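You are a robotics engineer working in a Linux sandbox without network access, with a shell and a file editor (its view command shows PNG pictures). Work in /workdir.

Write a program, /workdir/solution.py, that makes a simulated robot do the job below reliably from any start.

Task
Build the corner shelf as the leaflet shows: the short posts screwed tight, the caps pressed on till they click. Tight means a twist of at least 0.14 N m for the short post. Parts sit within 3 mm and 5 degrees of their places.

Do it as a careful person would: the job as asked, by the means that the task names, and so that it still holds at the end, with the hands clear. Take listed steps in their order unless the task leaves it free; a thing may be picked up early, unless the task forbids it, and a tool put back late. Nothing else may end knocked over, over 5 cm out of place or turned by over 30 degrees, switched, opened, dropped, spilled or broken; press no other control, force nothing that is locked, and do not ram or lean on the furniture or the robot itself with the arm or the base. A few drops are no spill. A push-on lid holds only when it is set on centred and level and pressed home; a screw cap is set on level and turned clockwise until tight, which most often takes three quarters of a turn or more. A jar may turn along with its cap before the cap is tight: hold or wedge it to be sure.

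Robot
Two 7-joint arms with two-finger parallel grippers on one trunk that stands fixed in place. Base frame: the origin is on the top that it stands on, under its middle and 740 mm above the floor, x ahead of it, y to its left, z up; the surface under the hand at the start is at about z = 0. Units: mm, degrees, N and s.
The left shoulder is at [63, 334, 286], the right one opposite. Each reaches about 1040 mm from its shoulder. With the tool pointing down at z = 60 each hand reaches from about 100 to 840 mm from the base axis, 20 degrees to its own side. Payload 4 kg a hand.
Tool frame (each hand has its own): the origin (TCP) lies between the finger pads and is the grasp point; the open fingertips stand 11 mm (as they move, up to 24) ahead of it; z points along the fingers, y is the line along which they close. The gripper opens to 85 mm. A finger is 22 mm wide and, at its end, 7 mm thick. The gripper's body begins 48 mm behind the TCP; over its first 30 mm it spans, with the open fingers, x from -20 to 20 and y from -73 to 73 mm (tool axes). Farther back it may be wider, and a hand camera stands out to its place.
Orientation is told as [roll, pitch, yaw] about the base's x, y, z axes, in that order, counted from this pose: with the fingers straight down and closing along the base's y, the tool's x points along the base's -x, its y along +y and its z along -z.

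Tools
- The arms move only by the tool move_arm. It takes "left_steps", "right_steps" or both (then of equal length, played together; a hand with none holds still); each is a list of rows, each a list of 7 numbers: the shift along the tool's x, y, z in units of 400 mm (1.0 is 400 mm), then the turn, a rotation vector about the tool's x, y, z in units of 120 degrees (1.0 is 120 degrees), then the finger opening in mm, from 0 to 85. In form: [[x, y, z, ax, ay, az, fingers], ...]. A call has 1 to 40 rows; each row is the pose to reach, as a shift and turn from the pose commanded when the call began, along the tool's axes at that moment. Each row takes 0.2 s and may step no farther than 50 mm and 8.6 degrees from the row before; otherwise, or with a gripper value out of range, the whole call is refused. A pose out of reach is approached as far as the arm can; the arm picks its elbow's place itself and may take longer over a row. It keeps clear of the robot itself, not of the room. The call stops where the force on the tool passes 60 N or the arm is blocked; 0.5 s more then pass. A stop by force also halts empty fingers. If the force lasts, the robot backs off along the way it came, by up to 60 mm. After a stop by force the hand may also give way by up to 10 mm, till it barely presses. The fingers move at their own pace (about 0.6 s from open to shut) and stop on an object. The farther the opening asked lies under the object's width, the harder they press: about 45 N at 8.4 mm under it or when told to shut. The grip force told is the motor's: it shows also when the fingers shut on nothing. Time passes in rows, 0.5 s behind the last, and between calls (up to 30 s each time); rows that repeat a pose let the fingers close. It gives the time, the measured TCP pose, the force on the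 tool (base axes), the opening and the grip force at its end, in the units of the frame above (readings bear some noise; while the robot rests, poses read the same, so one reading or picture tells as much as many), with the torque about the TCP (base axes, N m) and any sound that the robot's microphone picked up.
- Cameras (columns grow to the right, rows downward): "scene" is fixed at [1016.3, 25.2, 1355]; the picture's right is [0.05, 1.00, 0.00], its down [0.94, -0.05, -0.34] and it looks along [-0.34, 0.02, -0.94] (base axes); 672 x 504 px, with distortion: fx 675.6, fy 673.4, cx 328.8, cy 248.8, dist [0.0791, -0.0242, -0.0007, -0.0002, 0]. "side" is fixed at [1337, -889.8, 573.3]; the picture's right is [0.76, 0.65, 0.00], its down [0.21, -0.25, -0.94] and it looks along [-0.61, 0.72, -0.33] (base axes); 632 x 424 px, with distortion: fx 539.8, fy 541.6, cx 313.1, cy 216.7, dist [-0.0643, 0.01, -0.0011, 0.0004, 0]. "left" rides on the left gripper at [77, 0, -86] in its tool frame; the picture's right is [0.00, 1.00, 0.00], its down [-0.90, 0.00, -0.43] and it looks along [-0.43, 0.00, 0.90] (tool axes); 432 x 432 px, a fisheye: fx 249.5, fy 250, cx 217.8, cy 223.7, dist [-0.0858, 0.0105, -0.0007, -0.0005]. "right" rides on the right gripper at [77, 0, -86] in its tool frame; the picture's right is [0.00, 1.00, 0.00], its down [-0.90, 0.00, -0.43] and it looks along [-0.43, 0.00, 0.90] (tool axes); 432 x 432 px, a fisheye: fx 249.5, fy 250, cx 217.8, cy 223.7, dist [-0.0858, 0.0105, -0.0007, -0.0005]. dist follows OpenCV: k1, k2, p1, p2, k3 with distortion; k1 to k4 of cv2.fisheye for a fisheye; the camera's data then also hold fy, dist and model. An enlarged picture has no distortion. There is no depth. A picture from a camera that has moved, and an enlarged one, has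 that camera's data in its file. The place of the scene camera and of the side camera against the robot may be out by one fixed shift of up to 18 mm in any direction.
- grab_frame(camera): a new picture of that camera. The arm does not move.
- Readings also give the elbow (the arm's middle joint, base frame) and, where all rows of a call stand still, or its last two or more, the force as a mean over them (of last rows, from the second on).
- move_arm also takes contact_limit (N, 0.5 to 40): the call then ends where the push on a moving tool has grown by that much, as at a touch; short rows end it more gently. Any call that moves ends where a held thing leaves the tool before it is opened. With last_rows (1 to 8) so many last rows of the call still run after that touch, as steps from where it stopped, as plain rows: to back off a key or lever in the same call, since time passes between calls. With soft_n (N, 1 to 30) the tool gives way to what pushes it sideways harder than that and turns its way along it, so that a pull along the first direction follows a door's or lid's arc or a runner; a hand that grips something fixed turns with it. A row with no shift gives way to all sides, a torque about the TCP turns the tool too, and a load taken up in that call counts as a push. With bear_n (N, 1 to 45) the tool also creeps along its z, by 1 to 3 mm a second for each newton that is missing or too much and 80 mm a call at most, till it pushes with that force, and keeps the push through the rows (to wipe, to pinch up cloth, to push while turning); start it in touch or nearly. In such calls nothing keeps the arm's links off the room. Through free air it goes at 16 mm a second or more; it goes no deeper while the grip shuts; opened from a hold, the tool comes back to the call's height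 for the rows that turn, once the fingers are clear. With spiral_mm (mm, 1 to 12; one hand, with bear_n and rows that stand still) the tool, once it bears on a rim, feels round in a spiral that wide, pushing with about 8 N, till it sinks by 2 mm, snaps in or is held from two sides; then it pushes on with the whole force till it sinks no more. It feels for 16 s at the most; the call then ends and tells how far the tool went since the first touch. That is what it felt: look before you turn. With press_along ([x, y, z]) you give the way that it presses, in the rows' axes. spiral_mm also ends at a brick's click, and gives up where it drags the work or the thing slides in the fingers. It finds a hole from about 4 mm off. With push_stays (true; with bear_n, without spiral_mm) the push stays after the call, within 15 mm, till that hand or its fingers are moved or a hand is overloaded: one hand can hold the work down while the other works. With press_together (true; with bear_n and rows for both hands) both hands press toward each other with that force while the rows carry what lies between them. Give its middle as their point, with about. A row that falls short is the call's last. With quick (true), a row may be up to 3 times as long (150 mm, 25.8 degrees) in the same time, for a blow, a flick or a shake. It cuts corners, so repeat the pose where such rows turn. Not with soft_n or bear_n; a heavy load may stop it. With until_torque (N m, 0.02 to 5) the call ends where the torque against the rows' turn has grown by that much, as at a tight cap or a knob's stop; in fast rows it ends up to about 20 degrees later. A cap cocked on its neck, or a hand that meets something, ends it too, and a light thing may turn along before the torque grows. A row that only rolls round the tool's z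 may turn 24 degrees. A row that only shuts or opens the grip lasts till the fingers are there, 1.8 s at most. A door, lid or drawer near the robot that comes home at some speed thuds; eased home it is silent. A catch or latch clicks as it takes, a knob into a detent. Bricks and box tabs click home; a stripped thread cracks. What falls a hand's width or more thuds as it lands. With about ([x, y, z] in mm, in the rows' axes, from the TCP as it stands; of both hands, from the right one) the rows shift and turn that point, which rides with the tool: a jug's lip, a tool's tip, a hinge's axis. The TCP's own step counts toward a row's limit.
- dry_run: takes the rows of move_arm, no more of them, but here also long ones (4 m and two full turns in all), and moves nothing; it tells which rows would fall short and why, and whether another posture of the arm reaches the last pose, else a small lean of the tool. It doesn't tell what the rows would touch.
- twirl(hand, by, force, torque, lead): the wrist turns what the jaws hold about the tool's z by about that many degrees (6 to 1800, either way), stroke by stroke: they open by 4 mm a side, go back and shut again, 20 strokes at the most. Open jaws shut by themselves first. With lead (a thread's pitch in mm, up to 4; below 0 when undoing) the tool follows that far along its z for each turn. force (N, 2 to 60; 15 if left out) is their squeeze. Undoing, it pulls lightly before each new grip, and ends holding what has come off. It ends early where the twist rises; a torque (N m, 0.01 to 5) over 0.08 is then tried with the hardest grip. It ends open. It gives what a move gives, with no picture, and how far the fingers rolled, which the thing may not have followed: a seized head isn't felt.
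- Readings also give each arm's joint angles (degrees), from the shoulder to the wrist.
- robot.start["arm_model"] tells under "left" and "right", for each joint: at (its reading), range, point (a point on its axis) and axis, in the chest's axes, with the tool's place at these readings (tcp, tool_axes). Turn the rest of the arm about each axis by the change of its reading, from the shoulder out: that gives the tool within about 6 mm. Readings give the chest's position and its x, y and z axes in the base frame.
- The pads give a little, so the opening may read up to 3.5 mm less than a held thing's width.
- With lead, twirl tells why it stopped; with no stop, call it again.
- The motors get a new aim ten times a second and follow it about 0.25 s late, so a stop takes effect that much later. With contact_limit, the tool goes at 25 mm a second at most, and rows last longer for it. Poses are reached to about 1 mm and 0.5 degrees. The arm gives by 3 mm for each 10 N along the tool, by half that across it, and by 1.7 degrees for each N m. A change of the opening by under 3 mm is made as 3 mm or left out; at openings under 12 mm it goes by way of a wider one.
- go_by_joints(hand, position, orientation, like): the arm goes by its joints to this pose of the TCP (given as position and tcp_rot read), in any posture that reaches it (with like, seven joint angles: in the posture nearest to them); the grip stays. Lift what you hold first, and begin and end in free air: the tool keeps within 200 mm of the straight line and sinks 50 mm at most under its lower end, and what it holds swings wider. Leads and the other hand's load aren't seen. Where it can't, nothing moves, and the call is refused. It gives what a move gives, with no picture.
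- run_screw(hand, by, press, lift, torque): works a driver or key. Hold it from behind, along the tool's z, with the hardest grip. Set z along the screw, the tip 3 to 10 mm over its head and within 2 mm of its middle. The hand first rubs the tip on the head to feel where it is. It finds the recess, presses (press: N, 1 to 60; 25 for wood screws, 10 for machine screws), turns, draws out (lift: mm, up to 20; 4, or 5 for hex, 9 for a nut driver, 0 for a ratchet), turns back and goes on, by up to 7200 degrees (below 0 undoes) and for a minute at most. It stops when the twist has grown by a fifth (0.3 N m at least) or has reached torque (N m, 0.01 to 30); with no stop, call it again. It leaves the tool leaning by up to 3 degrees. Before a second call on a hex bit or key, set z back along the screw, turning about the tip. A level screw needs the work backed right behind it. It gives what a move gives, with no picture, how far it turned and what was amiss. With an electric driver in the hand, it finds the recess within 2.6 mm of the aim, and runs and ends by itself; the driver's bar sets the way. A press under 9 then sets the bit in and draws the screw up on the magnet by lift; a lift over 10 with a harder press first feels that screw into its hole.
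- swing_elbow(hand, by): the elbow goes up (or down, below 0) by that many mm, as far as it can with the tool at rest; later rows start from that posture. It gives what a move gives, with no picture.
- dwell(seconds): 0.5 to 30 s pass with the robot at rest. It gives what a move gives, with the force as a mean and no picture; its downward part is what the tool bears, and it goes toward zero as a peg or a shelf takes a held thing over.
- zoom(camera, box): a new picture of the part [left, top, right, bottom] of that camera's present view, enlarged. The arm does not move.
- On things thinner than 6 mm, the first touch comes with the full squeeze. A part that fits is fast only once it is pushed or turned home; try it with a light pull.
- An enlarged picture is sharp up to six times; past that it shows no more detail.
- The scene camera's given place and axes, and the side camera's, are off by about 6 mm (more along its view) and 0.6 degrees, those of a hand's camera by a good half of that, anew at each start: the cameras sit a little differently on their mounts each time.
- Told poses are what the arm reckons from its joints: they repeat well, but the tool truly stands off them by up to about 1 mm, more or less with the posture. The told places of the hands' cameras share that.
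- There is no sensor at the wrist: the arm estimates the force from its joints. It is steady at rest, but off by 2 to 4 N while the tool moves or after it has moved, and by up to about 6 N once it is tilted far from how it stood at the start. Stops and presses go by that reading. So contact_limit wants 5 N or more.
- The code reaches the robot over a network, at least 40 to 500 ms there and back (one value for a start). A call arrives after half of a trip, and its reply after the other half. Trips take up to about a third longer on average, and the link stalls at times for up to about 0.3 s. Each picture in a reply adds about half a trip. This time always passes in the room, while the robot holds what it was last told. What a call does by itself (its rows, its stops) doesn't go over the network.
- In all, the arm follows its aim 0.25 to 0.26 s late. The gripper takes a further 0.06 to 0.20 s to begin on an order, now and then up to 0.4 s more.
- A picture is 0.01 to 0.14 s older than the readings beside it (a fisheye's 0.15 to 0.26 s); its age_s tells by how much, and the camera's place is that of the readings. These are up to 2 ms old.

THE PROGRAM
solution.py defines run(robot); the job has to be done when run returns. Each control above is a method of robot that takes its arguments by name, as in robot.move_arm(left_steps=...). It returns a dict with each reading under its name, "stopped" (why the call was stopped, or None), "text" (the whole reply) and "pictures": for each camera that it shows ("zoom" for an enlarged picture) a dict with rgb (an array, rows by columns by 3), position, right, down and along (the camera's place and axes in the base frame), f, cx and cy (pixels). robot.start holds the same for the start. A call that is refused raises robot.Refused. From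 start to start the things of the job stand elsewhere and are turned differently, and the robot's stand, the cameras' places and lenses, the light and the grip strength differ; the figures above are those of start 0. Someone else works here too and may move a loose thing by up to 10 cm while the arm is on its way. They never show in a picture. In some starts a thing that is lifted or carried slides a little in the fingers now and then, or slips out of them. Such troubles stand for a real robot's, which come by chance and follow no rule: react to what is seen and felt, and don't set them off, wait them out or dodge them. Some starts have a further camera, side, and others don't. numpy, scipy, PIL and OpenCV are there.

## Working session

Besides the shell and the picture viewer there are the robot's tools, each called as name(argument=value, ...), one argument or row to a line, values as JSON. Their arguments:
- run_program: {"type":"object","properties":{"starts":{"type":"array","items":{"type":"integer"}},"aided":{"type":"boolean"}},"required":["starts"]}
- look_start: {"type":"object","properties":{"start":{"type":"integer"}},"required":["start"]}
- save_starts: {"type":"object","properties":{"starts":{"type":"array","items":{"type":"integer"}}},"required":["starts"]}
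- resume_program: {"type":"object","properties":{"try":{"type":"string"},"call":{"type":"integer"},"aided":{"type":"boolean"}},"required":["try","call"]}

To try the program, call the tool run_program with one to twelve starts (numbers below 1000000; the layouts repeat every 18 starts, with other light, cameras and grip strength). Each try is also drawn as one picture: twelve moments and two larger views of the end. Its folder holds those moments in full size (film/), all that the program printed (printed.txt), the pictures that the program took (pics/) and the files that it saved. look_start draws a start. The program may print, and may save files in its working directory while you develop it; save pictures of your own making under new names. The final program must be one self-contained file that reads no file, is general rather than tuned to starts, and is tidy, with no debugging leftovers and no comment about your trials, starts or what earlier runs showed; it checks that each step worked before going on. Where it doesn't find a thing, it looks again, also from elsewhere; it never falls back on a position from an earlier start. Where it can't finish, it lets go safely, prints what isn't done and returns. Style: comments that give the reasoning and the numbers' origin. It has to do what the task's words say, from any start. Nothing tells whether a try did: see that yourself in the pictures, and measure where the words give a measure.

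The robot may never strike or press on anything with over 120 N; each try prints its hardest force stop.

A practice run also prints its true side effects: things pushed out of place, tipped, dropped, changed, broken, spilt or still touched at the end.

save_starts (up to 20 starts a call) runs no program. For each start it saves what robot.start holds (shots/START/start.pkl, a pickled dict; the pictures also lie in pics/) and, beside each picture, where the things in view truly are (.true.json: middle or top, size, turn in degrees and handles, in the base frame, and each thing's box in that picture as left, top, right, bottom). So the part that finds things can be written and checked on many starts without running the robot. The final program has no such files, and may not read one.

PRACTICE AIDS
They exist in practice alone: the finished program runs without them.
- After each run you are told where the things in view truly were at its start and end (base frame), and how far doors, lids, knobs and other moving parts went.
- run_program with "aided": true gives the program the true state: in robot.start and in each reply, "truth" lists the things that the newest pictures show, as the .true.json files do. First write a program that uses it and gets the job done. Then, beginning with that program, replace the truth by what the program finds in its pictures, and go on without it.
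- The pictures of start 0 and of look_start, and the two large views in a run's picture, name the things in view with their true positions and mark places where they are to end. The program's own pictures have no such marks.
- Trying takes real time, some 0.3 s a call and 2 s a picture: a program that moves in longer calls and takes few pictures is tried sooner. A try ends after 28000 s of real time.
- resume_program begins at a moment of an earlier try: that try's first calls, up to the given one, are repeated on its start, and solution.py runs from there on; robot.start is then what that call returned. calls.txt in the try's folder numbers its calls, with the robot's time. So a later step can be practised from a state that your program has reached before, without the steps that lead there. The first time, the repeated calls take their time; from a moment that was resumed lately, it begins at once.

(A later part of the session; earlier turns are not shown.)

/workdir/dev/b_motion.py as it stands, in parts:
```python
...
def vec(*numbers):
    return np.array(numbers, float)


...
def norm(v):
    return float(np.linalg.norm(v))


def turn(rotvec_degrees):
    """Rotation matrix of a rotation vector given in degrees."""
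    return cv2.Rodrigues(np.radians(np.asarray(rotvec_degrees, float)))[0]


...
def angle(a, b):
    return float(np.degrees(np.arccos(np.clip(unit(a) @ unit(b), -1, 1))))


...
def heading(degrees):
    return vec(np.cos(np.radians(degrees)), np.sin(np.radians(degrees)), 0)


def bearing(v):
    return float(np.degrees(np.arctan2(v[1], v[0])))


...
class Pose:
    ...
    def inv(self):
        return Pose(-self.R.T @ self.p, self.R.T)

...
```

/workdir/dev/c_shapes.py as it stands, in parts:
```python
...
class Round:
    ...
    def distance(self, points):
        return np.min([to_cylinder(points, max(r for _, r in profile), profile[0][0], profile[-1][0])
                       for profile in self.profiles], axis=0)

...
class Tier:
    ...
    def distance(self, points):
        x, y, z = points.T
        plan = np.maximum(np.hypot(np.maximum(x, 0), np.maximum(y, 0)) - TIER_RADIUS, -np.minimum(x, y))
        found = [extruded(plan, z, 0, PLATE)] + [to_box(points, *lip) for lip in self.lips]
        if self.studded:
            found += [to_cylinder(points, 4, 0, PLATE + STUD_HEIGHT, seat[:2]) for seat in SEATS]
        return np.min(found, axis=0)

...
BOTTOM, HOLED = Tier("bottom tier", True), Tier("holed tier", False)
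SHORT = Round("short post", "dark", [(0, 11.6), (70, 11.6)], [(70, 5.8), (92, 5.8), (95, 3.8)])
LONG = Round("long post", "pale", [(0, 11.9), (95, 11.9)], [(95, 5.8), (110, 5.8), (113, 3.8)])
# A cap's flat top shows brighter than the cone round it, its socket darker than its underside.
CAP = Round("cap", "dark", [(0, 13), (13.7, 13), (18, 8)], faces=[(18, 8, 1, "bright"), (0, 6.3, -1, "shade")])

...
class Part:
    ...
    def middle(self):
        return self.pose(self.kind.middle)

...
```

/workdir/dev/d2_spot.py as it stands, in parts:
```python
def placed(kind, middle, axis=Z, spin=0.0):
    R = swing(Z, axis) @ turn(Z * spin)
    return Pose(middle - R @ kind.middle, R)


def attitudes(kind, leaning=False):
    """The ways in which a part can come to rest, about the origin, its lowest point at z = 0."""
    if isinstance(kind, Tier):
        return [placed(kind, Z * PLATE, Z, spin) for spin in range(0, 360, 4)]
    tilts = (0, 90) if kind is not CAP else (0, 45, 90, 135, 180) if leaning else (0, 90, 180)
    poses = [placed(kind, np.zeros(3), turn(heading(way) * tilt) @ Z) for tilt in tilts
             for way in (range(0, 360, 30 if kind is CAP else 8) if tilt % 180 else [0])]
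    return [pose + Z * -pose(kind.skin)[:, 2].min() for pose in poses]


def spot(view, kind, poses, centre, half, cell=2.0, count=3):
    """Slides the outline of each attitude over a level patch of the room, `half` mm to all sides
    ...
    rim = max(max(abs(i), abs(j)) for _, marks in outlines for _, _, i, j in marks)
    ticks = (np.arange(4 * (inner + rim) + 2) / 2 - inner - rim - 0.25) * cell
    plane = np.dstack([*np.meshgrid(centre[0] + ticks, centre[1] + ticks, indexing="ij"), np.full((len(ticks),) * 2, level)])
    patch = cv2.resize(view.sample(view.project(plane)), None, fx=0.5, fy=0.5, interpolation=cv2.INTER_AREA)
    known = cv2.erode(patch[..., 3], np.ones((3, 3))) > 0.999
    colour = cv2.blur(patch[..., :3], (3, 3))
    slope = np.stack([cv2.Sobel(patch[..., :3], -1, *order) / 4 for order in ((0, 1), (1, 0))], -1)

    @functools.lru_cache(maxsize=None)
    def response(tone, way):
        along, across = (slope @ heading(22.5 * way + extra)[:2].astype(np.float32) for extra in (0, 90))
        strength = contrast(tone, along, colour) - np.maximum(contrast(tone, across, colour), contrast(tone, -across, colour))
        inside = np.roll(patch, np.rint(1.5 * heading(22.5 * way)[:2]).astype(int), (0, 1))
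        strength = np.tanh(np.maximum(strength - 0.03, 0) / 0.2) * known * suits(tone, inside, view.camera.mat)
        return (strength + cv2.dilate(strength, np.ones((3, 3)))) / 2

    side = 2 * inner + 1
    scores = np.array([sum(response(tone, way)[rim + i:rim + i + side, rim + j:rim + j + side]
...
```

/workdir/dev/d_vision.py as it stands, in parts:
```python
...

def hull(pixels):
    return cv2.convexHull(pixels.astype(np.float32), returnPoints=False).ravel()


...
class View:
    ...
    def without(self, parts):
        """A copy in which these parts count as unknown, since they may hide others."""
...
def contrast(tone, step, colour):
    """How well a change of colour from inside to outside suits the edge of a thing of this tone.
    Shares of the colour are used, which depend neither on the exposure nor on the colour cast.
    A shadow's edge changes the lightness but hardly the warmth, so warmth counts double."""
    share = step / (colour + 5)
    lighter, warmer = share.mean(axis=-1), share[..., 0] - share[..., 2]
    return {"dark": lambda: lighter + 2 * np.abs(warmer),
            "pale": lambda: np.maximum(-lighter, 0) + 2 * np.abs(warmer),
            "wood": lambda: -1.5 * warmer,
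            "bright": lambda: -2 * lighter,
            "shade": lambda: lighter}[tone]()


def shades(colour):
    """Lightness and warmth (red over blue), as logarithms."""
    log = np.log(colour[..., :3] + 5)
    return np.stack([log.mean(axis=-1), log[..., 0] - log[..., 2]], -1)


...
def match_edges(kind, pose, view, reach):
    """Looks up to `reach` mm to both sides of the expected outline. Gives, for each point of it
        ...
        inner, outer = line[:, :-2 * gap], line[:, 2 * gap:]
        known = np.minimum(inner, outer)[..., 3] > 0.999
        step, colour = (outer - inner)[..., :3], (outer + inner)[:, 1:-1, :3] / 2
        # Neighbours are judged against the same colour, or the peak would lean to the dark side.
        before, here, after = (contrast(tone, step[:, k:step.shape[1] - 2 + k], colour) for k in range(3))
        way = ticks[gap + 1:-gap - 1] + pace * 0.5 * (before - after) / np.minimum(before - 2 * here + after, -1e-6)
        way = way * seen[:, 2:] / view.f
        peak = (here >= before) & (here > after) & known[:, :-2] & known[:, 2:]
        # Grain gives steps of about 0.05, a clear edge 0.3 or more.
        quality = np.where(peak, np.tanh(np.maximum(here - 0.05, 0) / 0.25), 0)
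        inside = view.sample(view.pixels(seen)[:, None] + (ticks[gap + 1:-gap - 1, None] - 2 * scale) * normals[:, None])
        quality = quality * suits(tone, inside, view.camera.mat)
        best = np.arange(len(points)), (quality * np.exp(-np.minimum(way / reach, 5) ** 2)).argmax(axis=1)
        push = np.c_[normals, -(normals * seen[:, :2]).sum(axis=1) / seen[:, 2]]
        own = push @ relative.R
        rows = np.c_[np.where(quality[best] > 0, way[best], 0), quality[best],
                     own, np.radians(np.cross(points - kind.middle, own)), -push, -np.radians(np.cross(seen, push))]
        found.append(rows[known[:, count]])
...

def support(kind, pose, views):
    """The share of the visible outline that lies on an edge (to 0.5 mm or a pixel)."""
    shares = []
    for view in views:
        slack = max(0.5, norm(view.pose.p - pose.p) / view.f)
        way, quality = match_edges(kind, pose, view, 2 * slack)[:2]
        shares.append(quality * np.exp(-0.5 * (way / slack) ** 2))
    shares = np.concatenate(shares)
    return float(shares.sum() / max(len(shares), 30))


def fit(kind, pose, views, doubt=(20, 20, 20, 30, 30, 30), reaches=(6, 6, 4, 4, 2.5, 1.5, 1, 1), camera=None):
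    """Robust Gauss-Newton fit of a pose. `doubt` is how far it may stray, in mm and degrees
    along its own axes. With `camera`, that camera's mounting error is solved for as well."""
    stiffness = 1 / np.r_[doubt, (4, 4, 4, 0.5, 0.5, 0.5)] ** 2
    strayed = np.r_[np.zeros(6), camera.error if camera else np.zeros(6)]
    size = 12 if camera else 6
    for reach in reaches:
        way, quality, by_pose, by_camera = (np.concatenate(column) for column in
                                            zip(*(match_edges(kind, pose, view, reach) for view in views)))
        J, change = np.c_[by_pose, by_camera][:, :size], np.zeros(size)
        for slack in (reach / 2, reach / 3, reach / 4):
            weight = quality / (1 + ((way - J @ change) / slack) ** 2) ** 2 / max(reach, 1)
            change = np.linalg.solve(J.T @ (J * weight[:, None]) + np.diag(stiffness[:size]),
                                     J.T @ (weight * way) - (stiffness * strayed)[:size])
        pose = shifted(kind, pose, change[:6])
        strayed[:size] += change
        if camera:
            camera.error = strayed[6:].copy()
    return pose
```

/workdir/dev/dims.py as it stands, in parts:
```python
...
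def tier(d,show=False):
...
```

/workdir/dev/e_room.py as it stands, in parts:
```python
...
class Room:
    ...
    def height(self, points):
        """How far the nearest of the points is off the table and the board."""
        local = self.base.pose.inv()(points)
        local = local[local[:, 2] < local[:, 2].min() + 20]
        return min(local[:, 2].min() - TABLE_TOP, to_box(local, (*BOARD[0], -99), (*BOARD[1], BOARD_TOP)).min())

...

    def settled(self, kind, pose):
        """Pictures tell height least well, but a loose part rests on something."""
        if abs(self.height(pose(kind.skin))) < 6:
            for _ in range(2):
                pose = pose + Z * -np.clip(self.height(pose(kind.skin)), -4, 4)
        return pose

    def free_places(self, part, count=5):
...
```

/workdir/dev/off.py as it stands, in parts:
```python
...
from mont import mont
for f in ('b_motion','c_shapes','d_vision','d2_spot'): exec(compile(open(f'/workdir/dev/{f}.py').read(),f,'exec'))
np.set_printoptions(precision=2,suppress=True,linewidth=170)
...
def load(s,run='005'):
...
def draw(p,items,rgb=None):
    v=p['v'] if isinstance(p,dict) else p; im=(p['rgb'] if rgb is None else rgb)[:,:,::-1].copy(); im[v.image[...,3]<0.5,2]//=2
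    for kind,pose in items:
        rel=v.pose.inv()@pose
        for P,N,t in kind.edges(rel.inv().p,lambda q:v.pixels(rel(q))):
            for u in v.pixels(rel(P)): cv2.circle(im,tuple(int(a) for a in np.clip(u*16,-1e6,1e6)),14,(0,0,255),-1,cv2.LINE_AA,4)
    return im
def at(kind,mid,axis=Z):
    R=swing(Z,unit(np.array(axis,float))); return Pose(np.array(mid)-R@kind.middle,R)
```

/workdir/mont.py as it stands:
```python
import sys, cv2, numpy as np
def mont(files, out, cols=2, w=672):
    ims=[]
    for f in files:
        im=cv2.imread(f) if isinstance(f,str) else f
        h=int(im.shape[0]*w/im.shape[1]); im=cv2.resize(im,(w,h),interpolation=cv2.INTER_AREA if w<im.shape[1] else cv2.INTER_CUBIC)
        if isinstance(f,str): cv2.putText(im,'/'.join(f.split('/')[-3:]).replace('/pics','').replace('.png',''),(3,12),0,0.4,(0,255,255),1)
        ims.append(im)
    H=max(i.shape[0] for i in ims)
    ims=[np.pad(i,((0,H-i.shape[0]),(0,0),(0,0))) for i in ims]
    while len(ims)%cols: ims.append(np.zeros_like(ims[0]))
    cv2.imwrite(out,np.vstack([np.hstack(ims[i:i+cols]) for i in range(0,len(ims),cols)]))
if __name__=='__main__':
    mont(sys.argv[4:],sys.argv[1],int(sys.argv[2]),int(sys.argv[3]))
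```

View /workdir/pics/m.png

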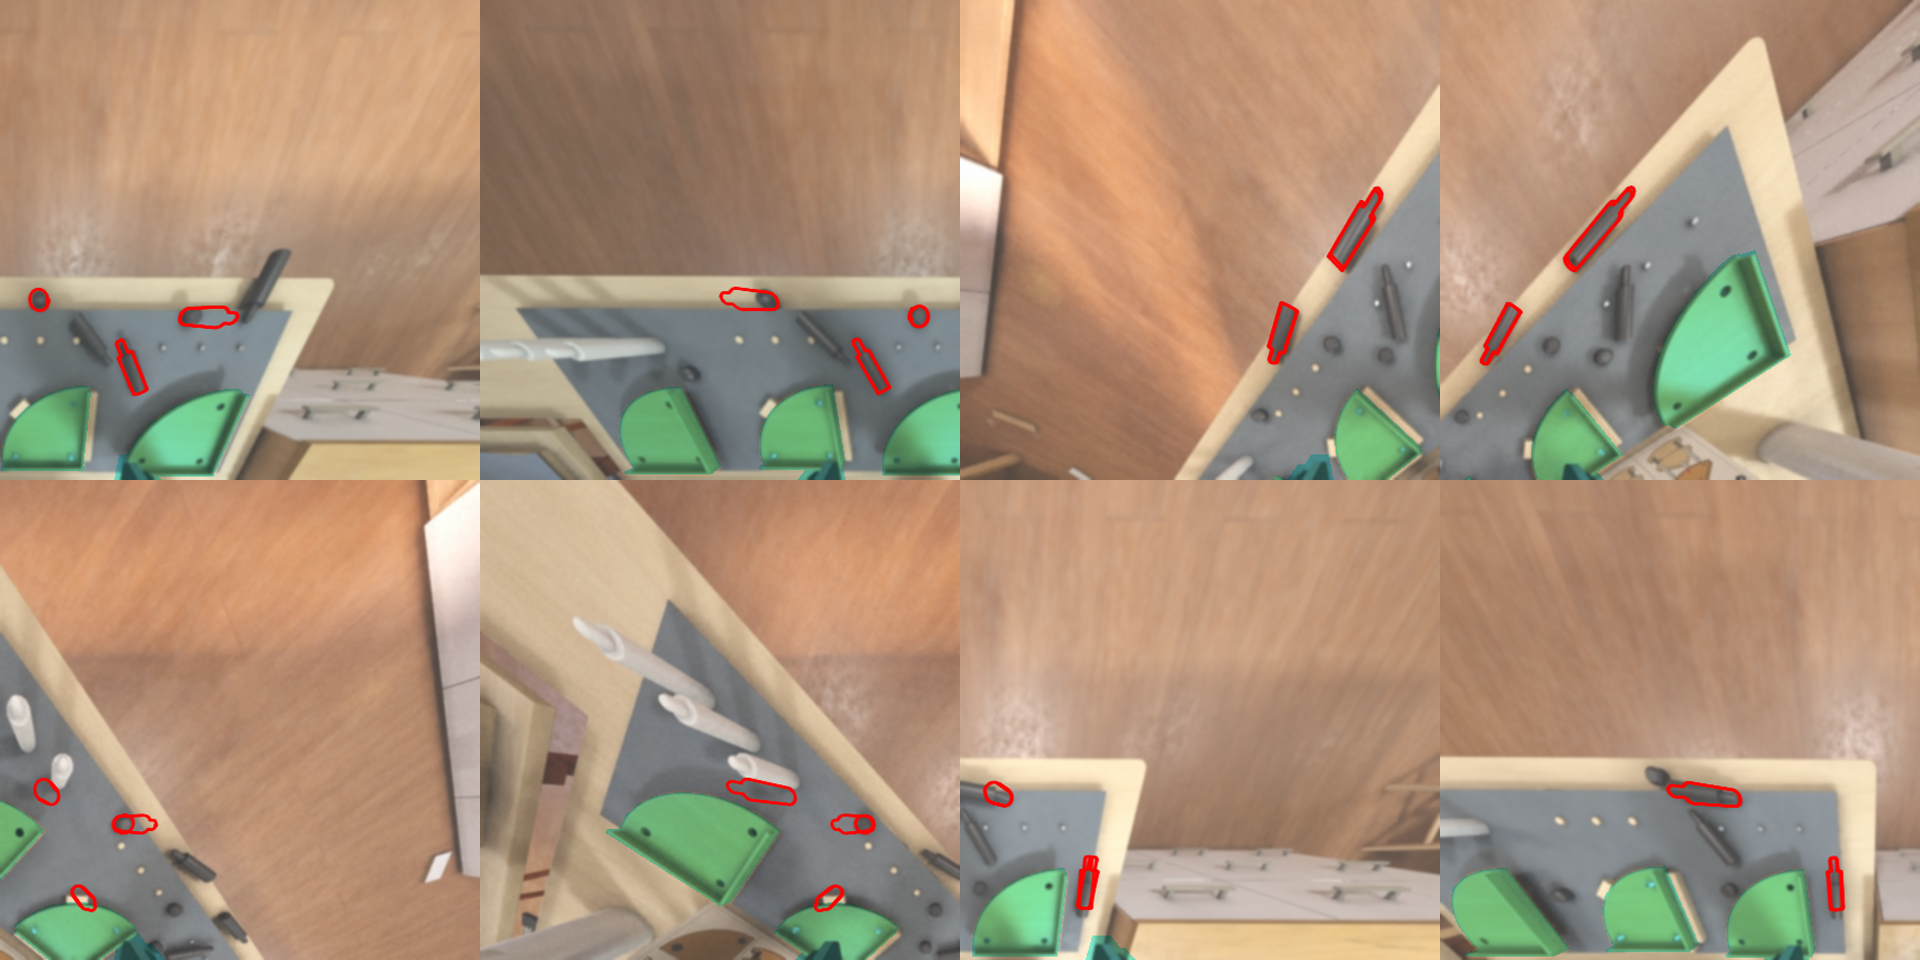

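```bash
cd /workdir; python3 - <<'E'
s=open('dev/d_vision.py').read()
a=s.index('def support(');b=s.index('def fit(')
s=s[:a]+'''def support(kind, pose, views):
    """The share of the visible outline that lies on an edge (to 0.5 mm or a pixel). It is a
    geometric mean over the pictures, since a wrong reading may well suit one of them."""
    shares = []
    for view in views:
        slack = max(0.5, norm(view.pose.p - pose.p) / view.f)
        way, quality = match_edges(kind, pose, view, 2 * slack)[:2]
        shares.append((quality * np.exp(-0.5 * (way / slack) ** 2)).sum() / max(len(way), 25))
    return float(np.prod(shares) ** (1 / len(shares)))


'''+s[b:]
s=s.replace("quality = np.where(peak, np.tanh(np.maximum(here - 0.05, 0) / 0.25), 0)","quality = np.where(peak, np.tanh(np.maximum(here - Q0, 0) / Q1), 0)")
s=s.replace("def hull(","Q0,Q1=0.05,0.25\ndef hull(")
open('dev/d_vision.py','w').write(s)
E
sed -i "s/('b_motion','c_shapes','d_vision','d2_spot')/('b_motion','c_shapes','d_vision','d2_spot','e_room')/" dev/off.py
cat > dev/t_rec.py <<'E'
exec(open('/workdir/dev/off.py').read())
Q0,Q1=eval(sys.argv[1])
def readings(kind, views, centre, half, count):
    found = []
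    for view in views:
        for score, pose in spot(view, kind, attitudes(kind,True), centre, half, 1.5, count):
            if score > 0.3:
                pose = fit(kind, pose, views, (10, 10, 10, 15, 15, 15), (6, 5, 4, 3, 2, 1.5, 1))
                found.append((support(kind, pose, views), Part(kind, pose)))
    return found
for s in map(int,sys.argv[2:]):
    S,cams=load(s); T=S[0]['truth']; t0=time.time()
    b=Pose(np.array([t['centre'] for t in T if t['name'].startswith('stud')][0])-[85,85,9]); tiers=[Part(BOTTOM,b)]+[Part(HOLED,b+[0,y,17]) for y in(-255,255)]
    for h in ('left','right'): fit(BOTTOM,b,[p['v'] for p in S if p['tag']=='base' and p['hand']==h],(20,20,.3,.2,.2,5),(10,8,6,4,3,2,1.5,1,1),cams[h])
    room=Room(tiers[0])
    P=[p for p in S if p['tag'] in('short post','post cap')]
    for p,q in zip(P[::2],P[1::2]):
        V=[p['v'].without(tiers),q['v'].without(tiers)]; c=np.array(p['truth']['centre']); found=[]
        for kind in (SHORT,CAP): found+=readings(kind,V,vec(*c[:2],15),25,5)
        found.sort(key=lambda x:-x[0]); out=[];acc=[]
        for a,f in found:
            if any(f.kind is g.kind and norm(f.middle-g.middle)<4 and angle(f.pose.axis,g.pose.axis)<15 for g in acc): continue
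            acc.append(f); out.append('%s %.2f d%.1f t%d h%.0f'%(f.kind.name[0],a,norm(f.middle-c),f.tilt,room.height(f.pose(f.kind.skin))))
        print(s,p['tag'][0],p['truth']['tilt'],'::',' | '.join(out[:4]))
E
(python3 dev/t_rec.py "(.04,.15)" 0 2 3 > /tmp/a.txt & python3 dev/t_rec.py "(.04,.15)" 5 9 15 > /tmp/b.txt; wait); cat /tmp/a.txt /tmp/b.txt
```

```text
0 s 90 :: s 0.64 d1.7 t89 h2 | s 0.48 d24.2 t89 h2 | c 0.18 d5.0 t86 h-0 | c 0.16 d26.5 t83 h9
0 s 90 :: s 0.75 d0.4 t90 h1 | s 0.57 d24.8 t88 h0 | c 0.35 d10.9 t96 h9 | c 0.34 d11.8 t85 h9
0 s 90 :: s 0.62 d0.4 t91 h1 | s 0.41 d25.3 t88 h1 | c 0.32 d11.7 t93 h9 | c 0.26 d11.0 t121 h8
0 p 0 :: c 0.75 d0.8 t1 h-1 | c 0.61 d5.0 t179 h-5 | c 0.45 d1.9 t38 h-6 | c 0.42 d2.1 t72 h-7
0 p 0 :: c 0.77 d0.6 t0 h-0 | c 0.46 d3.1 t84 h-5 | c 0.46 d1.7 t33 h-5 | c 0.41 d2.7 t91 h-3
0 p 0 :: c 0.76 d0.4 t0 h0 | c 0.39 d2.8 t71 h-6 | c 0.39 d3.1 t88 h-2 | c 0.38 d2.7 t101 h-6
2 s 108 :: s 0.55 d5.2 t97 h-5 | s 0.50 d25.8 t74 h-3 | c 0.37 d18.6 t92 h19 | c 0.36 d21.7 t89 h23
2 s 90 :: s 0.62 d0.8 t89 h-0 | c 0.28 d17.0 t87 h0 | c 0.27 d14.9 t95 h-2 | s 0.23 d2.3 t80 h-8
2 p 0 :: c 0.66 d0.4 t0 h-0 | c 0.40 d2.1 t63 h-7 | c 0.37 d2.0 t40 h-8 | c 0.35 d2.4 t69 h-8
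2 s 90 :: s 0.71 d0.2 t89 h-0 | s 0.43 d24.9 t96 h-1 | c 0.34 d16.9 t86 h-2 | c 0.29 d12.1 t83 h-1
2 p 0 :: c 0.82 d1.1 t0 h0 | c 0.44 d1.8 t32 h-4 | c 0.41 d2.2 t90 h-2 | c 0.38 d2.6 t111 h-6
2 p 0 :: c 0.78 d1.4 t0 h1 | c 0.45 d2.9 t84 h-4 | c 0.43 d3.7 t89 h-5 | c 0.43 d3.7 t87 h-5
3 s 91 :: s 0.80 d0.4 t91 h0 | s 0.62 d25.4 t88 h0 | c 0.25 d12.5 t96 h-4 | c 0.25 d12.3 t88 h-1
3 s 107 :: s 0.82 d1.1 t106 h1 | s 0.59 d26.1 t72 h1 | c 0.34 d12.2 t85 h1 | c 0.26 d12.0 t95 h5
3 s 90 :: s 0.64 d0.5 t90 h1 | s 0.46 d24.7 t89 h1 | c 0.26 d14.8 t86 h-1 | c 0.25 d11.8 t88 h-2
3 p 0 :: c 0.83 d1.0 t0 h-1 | c 0.37 d9.5 t10 h7 | c 0.32 d5.7 t76 h-0 | c 0.31 d9.3 t81 h4
3 p 0 :: c 0.78 d0.6 t1 h-1 | c 0.34 d9.4 t81 h4 | c 0.34 d1.2 t102 h-5 | c 0.31 d5.6 t76 h-1
3 p 0 :: c 0.76 d0.2 t0 h-0 | c 0.48 d1.7 t36 h-5 | c 0.47 d1.9 t34 h-5 | c 0.43 d2.8 t87 h-5
5 s 90 :: s 0.91 d0.2 t89 h-0 | s 0.67 d24.8 t90 h-0 | s 0.26 d20.8 t79 h-1 | s 0.25 d20.7 t78 h-1
5 s 90 :: s 0.75 d1.3 t90 h2 | s 0.56 d24.6 t90 h2 | c 0.28 d13.9 t85 h-5 | c 0.24 d15.4 t90 h-5
5 p 0 :: c 0.79 d0.9 t0 h-0 | c 0.58 d4.6 t179 h-5 | c 0.42 d2.2 t67 h-7 | c 0.42 d2.7 t86 h-5
5 s 90 :: s 0.82 d1.2 t90 h0 | s 0.67 d26.3 t89 h0 | s 0.25 d31.8 t89 h18 | c 0.22 d22.5 t85 h11
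5 p 0 :: c 0.76 d1.6 t0 h0 | c 0.44 d3.9 t85 h-5 | c 0.44 d2.3 t68 h-6 | c 0.39 d1.3 t86 h-5
5 p 0 :: c 0.69 d0.3 t0 h-0 | c 0.57 d4.4 t179 h-4 | c 0.41 d1.8 t36 h-5 | c 0.39 d1.8 t33 h-5
9 s 90 :: s 0.56 d0.8 t89 h1 | s 0.40 d24.8 t90 h1 | c 0.30 d36.2 t104 h3 | c 0.18 d33.9 t48 h-1
9 s 79 :: s 0.86 d0.6 t79 h-4 | s 0.68 d24.3 t101 h-3 | c 0.40 d27.0 t103 h11 | c 0.37 d17.7 t91 h11
9 s 90 :: s 0.30 d25.7 t89 h0 | c 0.25 d31.6 t101 h-11 | c 0.21 d9.3 t85 h-7 | s 0.18 d2.8 t91 h-0
9 p 0 :: c 0.70 d0.6 t0 h0 | c 0.38 d2.4 t141 h-1 | c 0.35 d3.6 t104 h-3 | c 0.34 d6.0 t75 h-1
9 p 41 :: c 0.56 d3.6 t150 h-1 | c 0.47 d3.4 t37 h1 | c 0.43 d5.0 t68 h-2 | c 0.42 d4.4 t78 h-2
9 p 0 :: c 0.74 d0.5 t0 h0 | c 0.59 d4.1 t179 h-4 | c 0.39 d2.3 t34 h-4 | c 0.38 d3.0 t68 h-6
15 s 90 :: s 0.75 d1.1 t90 h0 | s 0.55 d26.2 t89 h0 | s 0.29 d2.9 t84 h-6 | c 0.28 d33.4 t75 h-1
15 p 0 :: c 0.87 d1.4 t0 h-1 | c 0.45 d3.1 t63 h-8 | c 0.45 d3.7 t86 h-6 | c 0.43 d2.5 t66 h-8
15 s 90 :: s 0.81 d0.7 t89 h-1 | s 0.62 d23.7 t85 h-3 | s 0.46 d17.1 t88 h-4 | s 0.42 d21.5 t91 h-3
15 s 90 :: s 0.64 d0.8 t89 h1 | s 0.45 d24.5 t89 h1 | s 0.32 d10.4 t85 h-10 | c 0.28 d36.6 t84 h-0
15 p 180 :: c 0.77 d0.6 t178 h-0 | c 0.30 d3.7 t76 h-2 | c 0.29 d4.8 t100 h-0 | c 0.27 d13.7 t84 h9
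15 p 0 :: c 0.80 d0.5 t0 h-0 | c 0.44 d2.3 t116 h-6 | c 0.40 d2.7 t85 h-2 | c 0.40 d2.6 t66 h-7
```

```bash
cd /workdir; cat > dev/t_show.py <<'E'
exec(open('/workdir/dev/off.py').read())
S,cams=load(9); P=[p for p in S if p['tag'] in('short post','post cap')]
ims=[]
for p in P:
    if p['truth']['centre'][0] in (608,571,669): 
        im=p['rgb'][:,:,::-1].astype(float); ims.append(((im-40)*1.8).clip(0,255).astype(np.uint8)); print(p['truth']['centre'])
mont(ims,'/workdir/pics/m.png',3,500)
E
python3 dev/t_show.py
```

```text
[608.0, -22.0, 27.0]
[608.0, -22.0, 27.0]
[571.0, -92.0, 27.0]
[571.0, -92.0, 27.0]
[669.0, 65.0, 15.0]
[669.0, 65.0, 15.0]
```

View /workdir/pics/m.png

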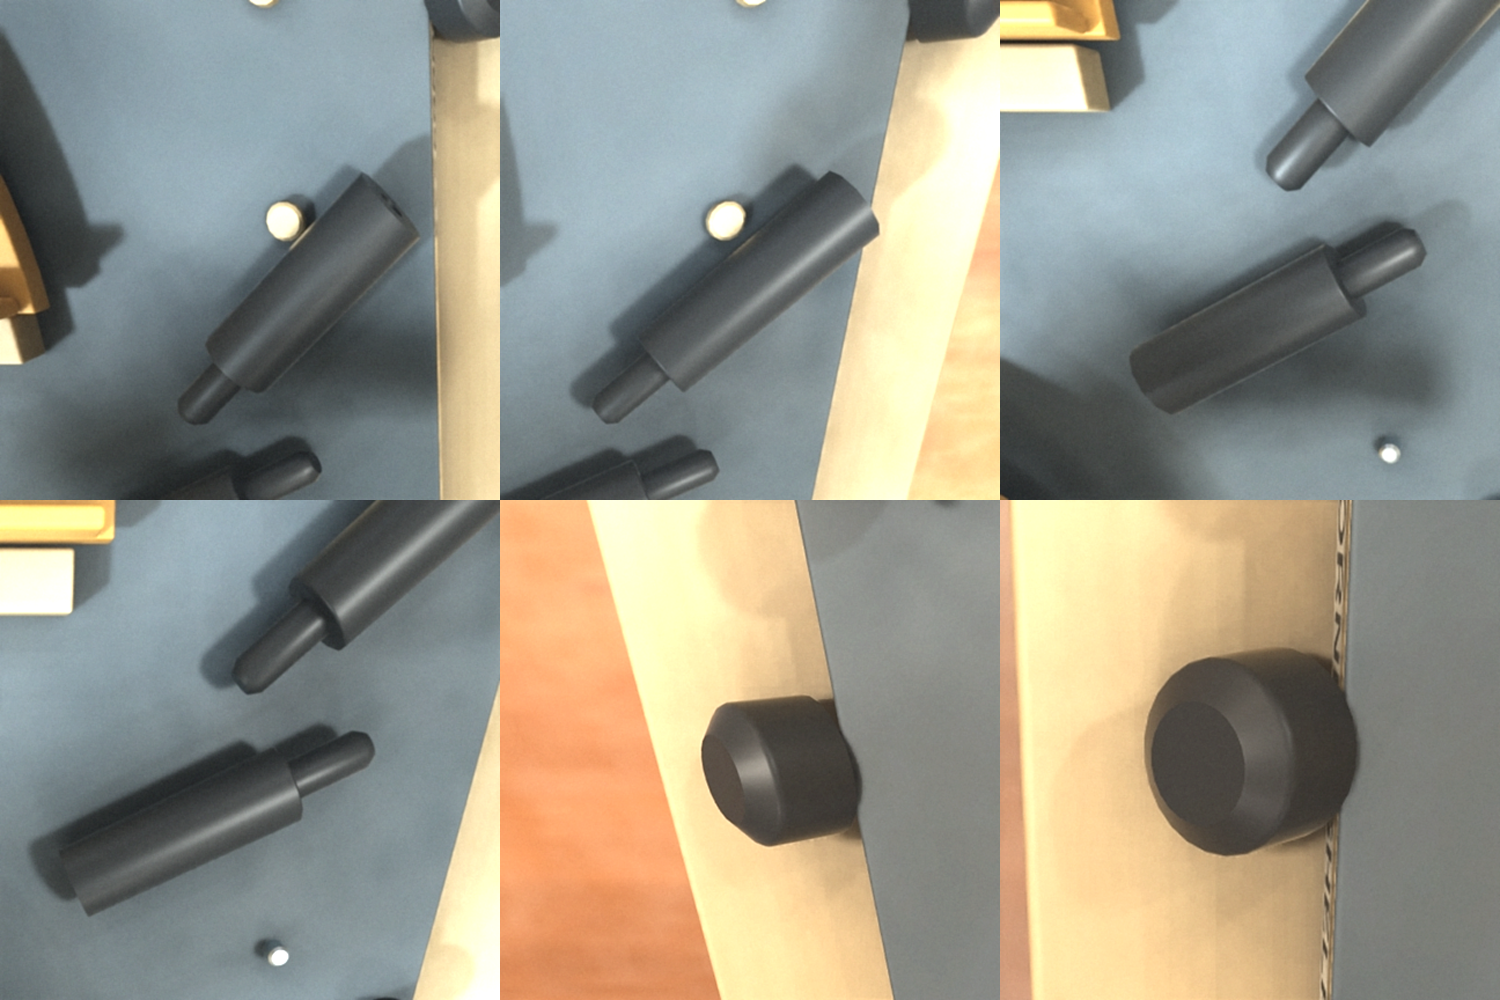

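```bash
cd /workdir; cat > dev/t_show.py <<'E'
exec(open('/workdir/dev/off.py').read())
ims=[]
for s,x in ((9,571),(5,532),(3,594),(2,692)):
  S,cams=load(s); P=[p for p in S if p['tag'] in('short post','post cap') and p['truth']['centre'][0]==x]
  p=P[1]; v=p['v']; lw=shades(cv2.GaussianBlur(v.image,(0,0),1.))-v.camera.mat
  sc=np.zeros((432,432,3),np.uint8)+255; 
  for l,w in lw[::3,::3].reshape(-1,2): 
      i,j=int(300-w*1500),int(330+l*400)
      if 0<=i<432 and 0<=j<432: sc[i,j]=sc[i,j]*0.6
  sc[300]=(0,0,255); sc[:,330]=(0,0,255); sc[150,::4]=0
  ims+=[((p['rgb'][:,:,::-1]-40.)*1.8).clip(0,255).astype(np.uint8),cv2.applyColorMap((40+lw[...,1]*1400).clip(0,255).astype(np.uint8),cv2.COLORMAP_JET),sc]
mont(ims,'/workdir/pics/m.png',6,320)
E
python3 dev/t_show.py
```

```text
(no output)
```

View /workdir/pics/m.png

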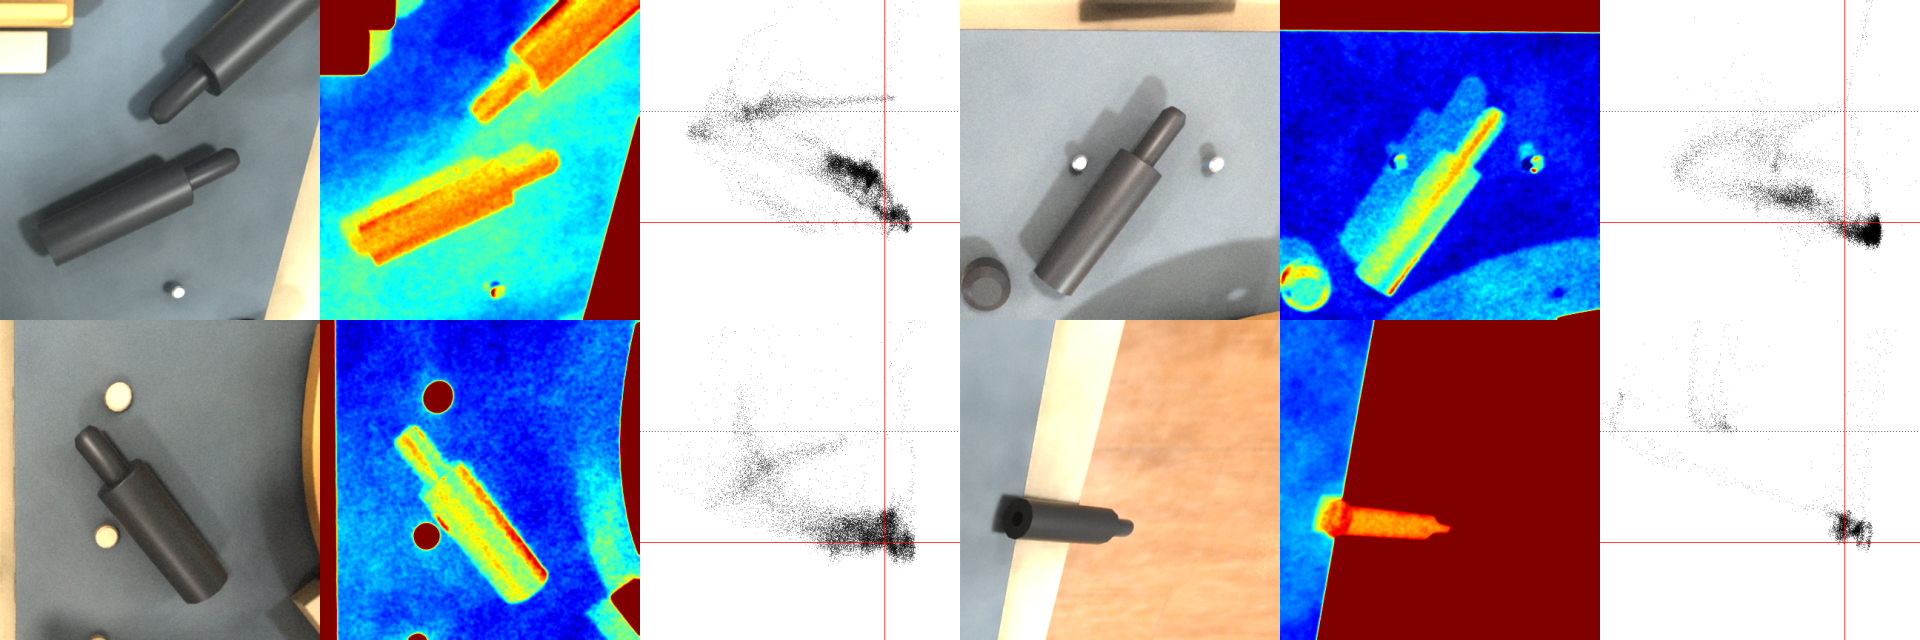

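```bash
cd /workdir; python3 - <<'E'
s=open('dev/d_vision.py').read()
s=s.replace("Q0,Q1=0.05,0.25\n","").replace("np.tanh(np.maximum(here - Q0, 0) / Q1)","np.tanh(np.maximum(here - 0.04, 0) / 0.15)").replace("# Grain gives steps of about 0.05, a clear edge 0.3 or more.","# Grain gives steps of about 0.04, a clear edge 0.2 or more.")
s=s.replace('''"bright": lambda: -2 * lighter,''','''"crease": lambda: 2 * np.abs(lighter),''')
open('dev/d_vision.py','w').write(s)
s=open('dev/c_shapes.py').read()
s=s.replace('(18, 8, 1, "bright")','(18, 8, 1, "crease")').replace("# A cap's flat top shows brighter than the cone round it, its socket darker than its underside.","# A cap shows its flat top as a crease in the cone round it, or else the shade in its socket.")
open('dev/c_shapes.py','w').write(s)
s=open('dev/d2_spot.py').read()
s=s[:s.index('\n\ndef readings(')]
s=s.replace("def attitudes(kind, leaning=False):","@functools.lru_cache(maxsize=None)\ndef attitudes(kind):").replace("tilts = (0, 90) if kind is not CAP else (0, 45, 90, 135, 180) if leaning else (0, 90, 180)","tilts = (0, 45, 90, 135, 180) if kind is CAP else (0, 90)")
open('dev/d2_spot.py','w').write(s)
s=open('dev/e_room.py').read()
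s=s.replace('''    def settled(self, kind, pose):
        """Pictures tell height least well, but a loose part rests on something."""
        if abs(self.height(pose(kind.skin))) < 6:
            for _ in range(2):
                pose = pose + Z * -np.clip(self.height(pose(kind.skin)), -4, 4)
        return pose
''','''    def floating(self, part):
        """How far a part is off what could bear it; below 0 if it sticks in that."""
        points = part.pose(part.kind.skin)
        tiers = [tier for tier in self.parts if isinstance(tier.kind, Tier) and tier is not part and tier.middle[2] < part.middle[2]]
        return min([self.height(points)] + [tier.kind.distance(tier.pose.inv()(points)).min() for tier in tiers])
''')
open('dev/e_room.py','w').write(s)
E
cat >> dev/f_eyes.py <<'E'


def readings(room, kind, views, centre, half):
    """Ways to read close-ups as a round part of this kind that rests near `centre`: (merit, part)."""
    found = []
    for view in views:
        for score, seen in spot(view, kind, attitudes(kind), centre, half, 1.5, 4 + int(half / 15)):
            if score < 0.3:
                break
            # One picture leaves the depth open: the part may be down on the table, or lean from the board's edge.
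            ray = seen(kind.middle) - view.pose.p
            leans = [(-8, -14), (-8, 14)] if kind is not CAP and abs(seen.axis[2]) < 0.5 else [(-8, 0)]
            for drop, lean in [(0, 0), (-15, 0)] + leans:
                axis = turn(np.cross(Z, seen.axis) * lean) @ seen.axis
                part = Part(kind, placed(kind, seen(kind.middle) + ray * drop / ray[2], axis))
                if abs(room.floating(part)) < 6:
                    part.pose = fit(kind, part.pose, views, (3, 3, 3, 6, 6, 6), (3, 2.5, 2, 1.5))
                    part.pose = fit(kind, part.pose, views, reaches=(1.5, 1, 1))
                    found.append((support(kind, part.pose, views) * np.exp(-(room.floating(part) / 10) ** 2), part))
    return found
E
sed -i "s/'d2_spot','e_room')/'d2_spot','e_room','f_eyes')/" dev/off.py
cat > dev/t_rec.py <<'E'
exec(open('/workdir/dev/off.py').read())
exec(sys.argv[1])
for s in map(int,sys.argv[2:]):
    S,cams=load(s); T=S[0]['truth']; t0=time.time()
    b=Pose(np.array([t['centre'] for t in T if t['name'].startswith('stud')][0])-[85,85,9]); tiers=[Part(BOTTOM,b)]+[Part(HOLED,b+[0,y,17]) for y in(-255,255)]
    for h in ('left','right'): fit(BOTTOM,b,[p['v'] for p in S if p['tag']=='base' and p['hand']==h],(20,20,.3,.2,.2,5),(10,8,6,4,3,2,1.5,1,1),cams[h])
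    room=Room(tiers[0]); room.parts+=tiers[1:]
    P=[p for p in S if p['tag'] in('short post','post cap')]; line_=[]
    for p,q in zip(P[::2],P[1::2]):
        V=[p['v'].without(tiers),q['v'].without(tiers)]; c=np.array(p['truth']['centre']); found=[]
        for kind in (SHORT,CAP): found+=readings(room,kind,V,vec(*c[:2],15),30)
        found.sort(key=lambda x:-x[0]); a,f=found[0]
        o=next(((a,g) for a,g in found if g.kind is not f.kind or norm(f.middle-g.middle)>4 or angle(f.pose.axis,g.pose.axis)>15),(0,f))
        line_.append('%s%d %.2f d%.1f t%d /%.2f'%(f.kind.name[0],p['truth']['tilt'],a,norm(f.middle-c),f.tilt,o[0]))
    print(s,round(time.time()-t0),' | '.join(line_))
E
t(){ (python3 dev/t_rec.py "$1" 0 2 3 > /tmp/a.txt & python3 dev/t_rec.py "$1" 5 9 15 > /tmp/b.txt; wait); cat /tmp/a.txt /tmp/b.txt; }; t "pass"; t "CAP.faces=CAP.faces+[(13.7,13,1,'crease')]"
```

```text
0 5 s90 0.60 d1.8 t89 /0.45 | s90 0.75 d0.4 t90 /0.59 | s90 0.60 d0.4 t91 /0.41 | c0 0.75 d0.8 t0 /0.39 | c0 0.78 d0.6 t0 /0.40 | c0 0.77 d0.5 t0 /0.43
2 4 s108 0.54 d1.5 t106 /0.45 | s90 0.62 d0.8 t89 /0.45 | c0 0.67 d0.4 t0 /0.35 | s90 0.71 d0.2 t89 /0.54 | c0 0.83 d1.1 t0 /0.42 | c0 0.79 d1.4 t0 /0.45
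3 5 s91 0.80 d0.4 t91 /0.62 | s107 0.81 d1.1 t106 /0.58 | s90 0.64 d0.4 t90 /0.45 | c0 0.83 d1.0 t0 /0.37 | c0 0.81 d0.9 t0 /0.38 | c0 0.77 d0.2 t0 /0.41
5 5 s90 0.91 d0.2 t89 /0.67 | s90 0.72 d1.4 t90 /0.54 | c0 0.81 d0.9 t0 /0.38 | s90 0.83 d1.2 t90 /0.68 | c0 0.77 d1.6 t0 /0.42 | c0 0.72 d0.3 t0 /0.39
9 5 s90 0.56 d0.8 t89 /0.39 | s79 0.78 d1.0 t79 /0.61 | s90 0.30 d25.7 t89 /0.23 | c0 0.70 d0.6 t0 /0.40 | c41 0.73 d1.2 t40 /0.52 | c0 0.77 d0.5 t0 /0.38
15 4 s90 0.75 d1.1 t90 /0.53 | c0 0.85 d1.4 t0 /0.35 | s90 0.81 d0.8 t89 /0.59 | s90 0.62 d0.6 t89 /0.44 | c180 0.78 d0.6 t179 /0.50 | c0 0.80 d0.5 t0 /0.47
0 5 s90 0.60 d1.8 t89 /0.45 | s90 0.75 d0.4 t90 /0.59 | s90 0.60 d0.4 t91 /0.41 | c0 0.75 d0.8 t1 /0.38 | c0 0.78 d0.6 t0 /0.40 | c0 0.76 d0.4 t0 /0.41
2 5 s108 0.54 d1.5 t106 /0.45 | s90 0.62 d0.8 t89 /0.45 | c0 0.67 d0.4 t0 /0.38 | s90 0.71 d0.2 t89 /0.54 | c0 0.81 d1.1 t0 /0.56 | c0 0.78 d1.3 t0 /0.44
3 6 s91 0.80 d0.4 t91 /0.62 | s107 0.81 d1.1 t106 /0.58 | s90 0.64 d0.4 t90 /0.45 | c0 0.84 d1.0 t0 /0.35 | c0 0.81 d1.0 t0 /0.38 | c0 0.77 d0.3 t0 /0.40
5 5 s90 0.91 d0.2 t89 /0.67 | s90 0.72 d1.4 t90 /0.54 | c0 0.79 d0.9 t0 /0.38 | s90 0.83 d1.2 t90 /0.68 | c0 0.77 d1.6 t0 /0.42 | c0 0.72 d0.3 t0 /0.38
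9 5 s90 0.56 d0.8 t89 /0.39 | s79 0.78 d1.0 t79 /0.61 | s90 0.30 d25.7 t89 /0.26 | c0 0.72 d0.6 t0 /0.40 | c41 0.70 d1.2 t41 /0.52 | c0 0.76 d0.5 t0 /0.40
15 5 s90 0.75 d1.1 t90 /0.53 | c0 0.83 d1.4 t0 /0.32 | s90 0.81 d0.8 t89 /0.59 | s90 0.62 d0.6 t89 /0.44 | c180 0.78 d0.6 t179 /0.54 | c0 0.80 d0.5 t0 /0.45
```

```bash
cd /workdir; cat > dev/t_show.py <<'E'
exec(open('/workdir/dev/off.py').read())
S,cams=load(9); T=S[0]['truth']
b=Pose(np.array([t['centre'] for t in T if t['name'].startswith('stud')][0])-[85,85,9]); tiers=[Part(BOTTOM,b)]
for h in ('left','right'): fit(BOTTOM,b,[p['v'] for p in S if p['tag']=='base' and p['hand']==h],(20,20,.3,.2,.2,5),(10,8,6,4,3,2,1.5,1,1),cams[h])
P=[p for p in S if p['tag']=='short post' and p['truth']['centre'][0]==571]; V=[p['v'] for p in P]
best=max(((support(SHORT,at(SHORT,[571+dx,-92+dy,26.7],heading(a)),V),dx,dy,a) for a in range(0,360,2) for dx in(0,) for dy in (0,)))
print(best)
pose=at(SHORT,[571,-92,26.7],heading(best[3])); p2=fit(SHORT,pose,V,reaches=(1.5,1,1)); print(support(SHORT,p2,V),p2(SHORT.middle),[support(SHORT,p2,[v]) for v in V])
for v in V: print([(round(a,2),p(SHORT.middle).round(),round(bearing(p.axis)),round(p.axis[2])) for a,p in spot(v,SHORT,attitudes(SHORT),vec(571,-92,15),30,1.5,6)])
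ims=[((draw(p,[(SHORT,p2)])-40.)*1.8).clip(0,255).astype(np.uint8) for p in P]
mont(ims,'/workdir/pics/m.png',2,700)
E
python3 dev/t_show.py
```

```text
(0.34310860119373215, 0, 0, 26)
0.4500859964939116 [570.33 -91.91  27.61] [0.41360629062427673, 0.4897831798790032]
[(0.53, array([568., -90.,  27.]), 30, 0), (0.37, array([565., -89.,  62.]), 0, 1), (0.36, array([ 547., -102.,   27.]), -154, 0), (0.36, array([595., -76.,  62.]), 0, 1), (0.27, array([572., -88.,  26.]), -162, 0), (0.25, array([594., -80.,  26.]), 22, 0)]
[(0.48, array([564., -92.,  27.]), 30, 0), (0.4, array([559., -90.,  26.]), -162, 0), (0.28, array([590., -83.,  26.]), 14, 0), (0.25, array([584., -77.,  26.]), -162, 0), (0.19, array([564., -65.,  27.]), 54, 0), (0.19, array([601., -77.,  62.]), 0, 1)]
```

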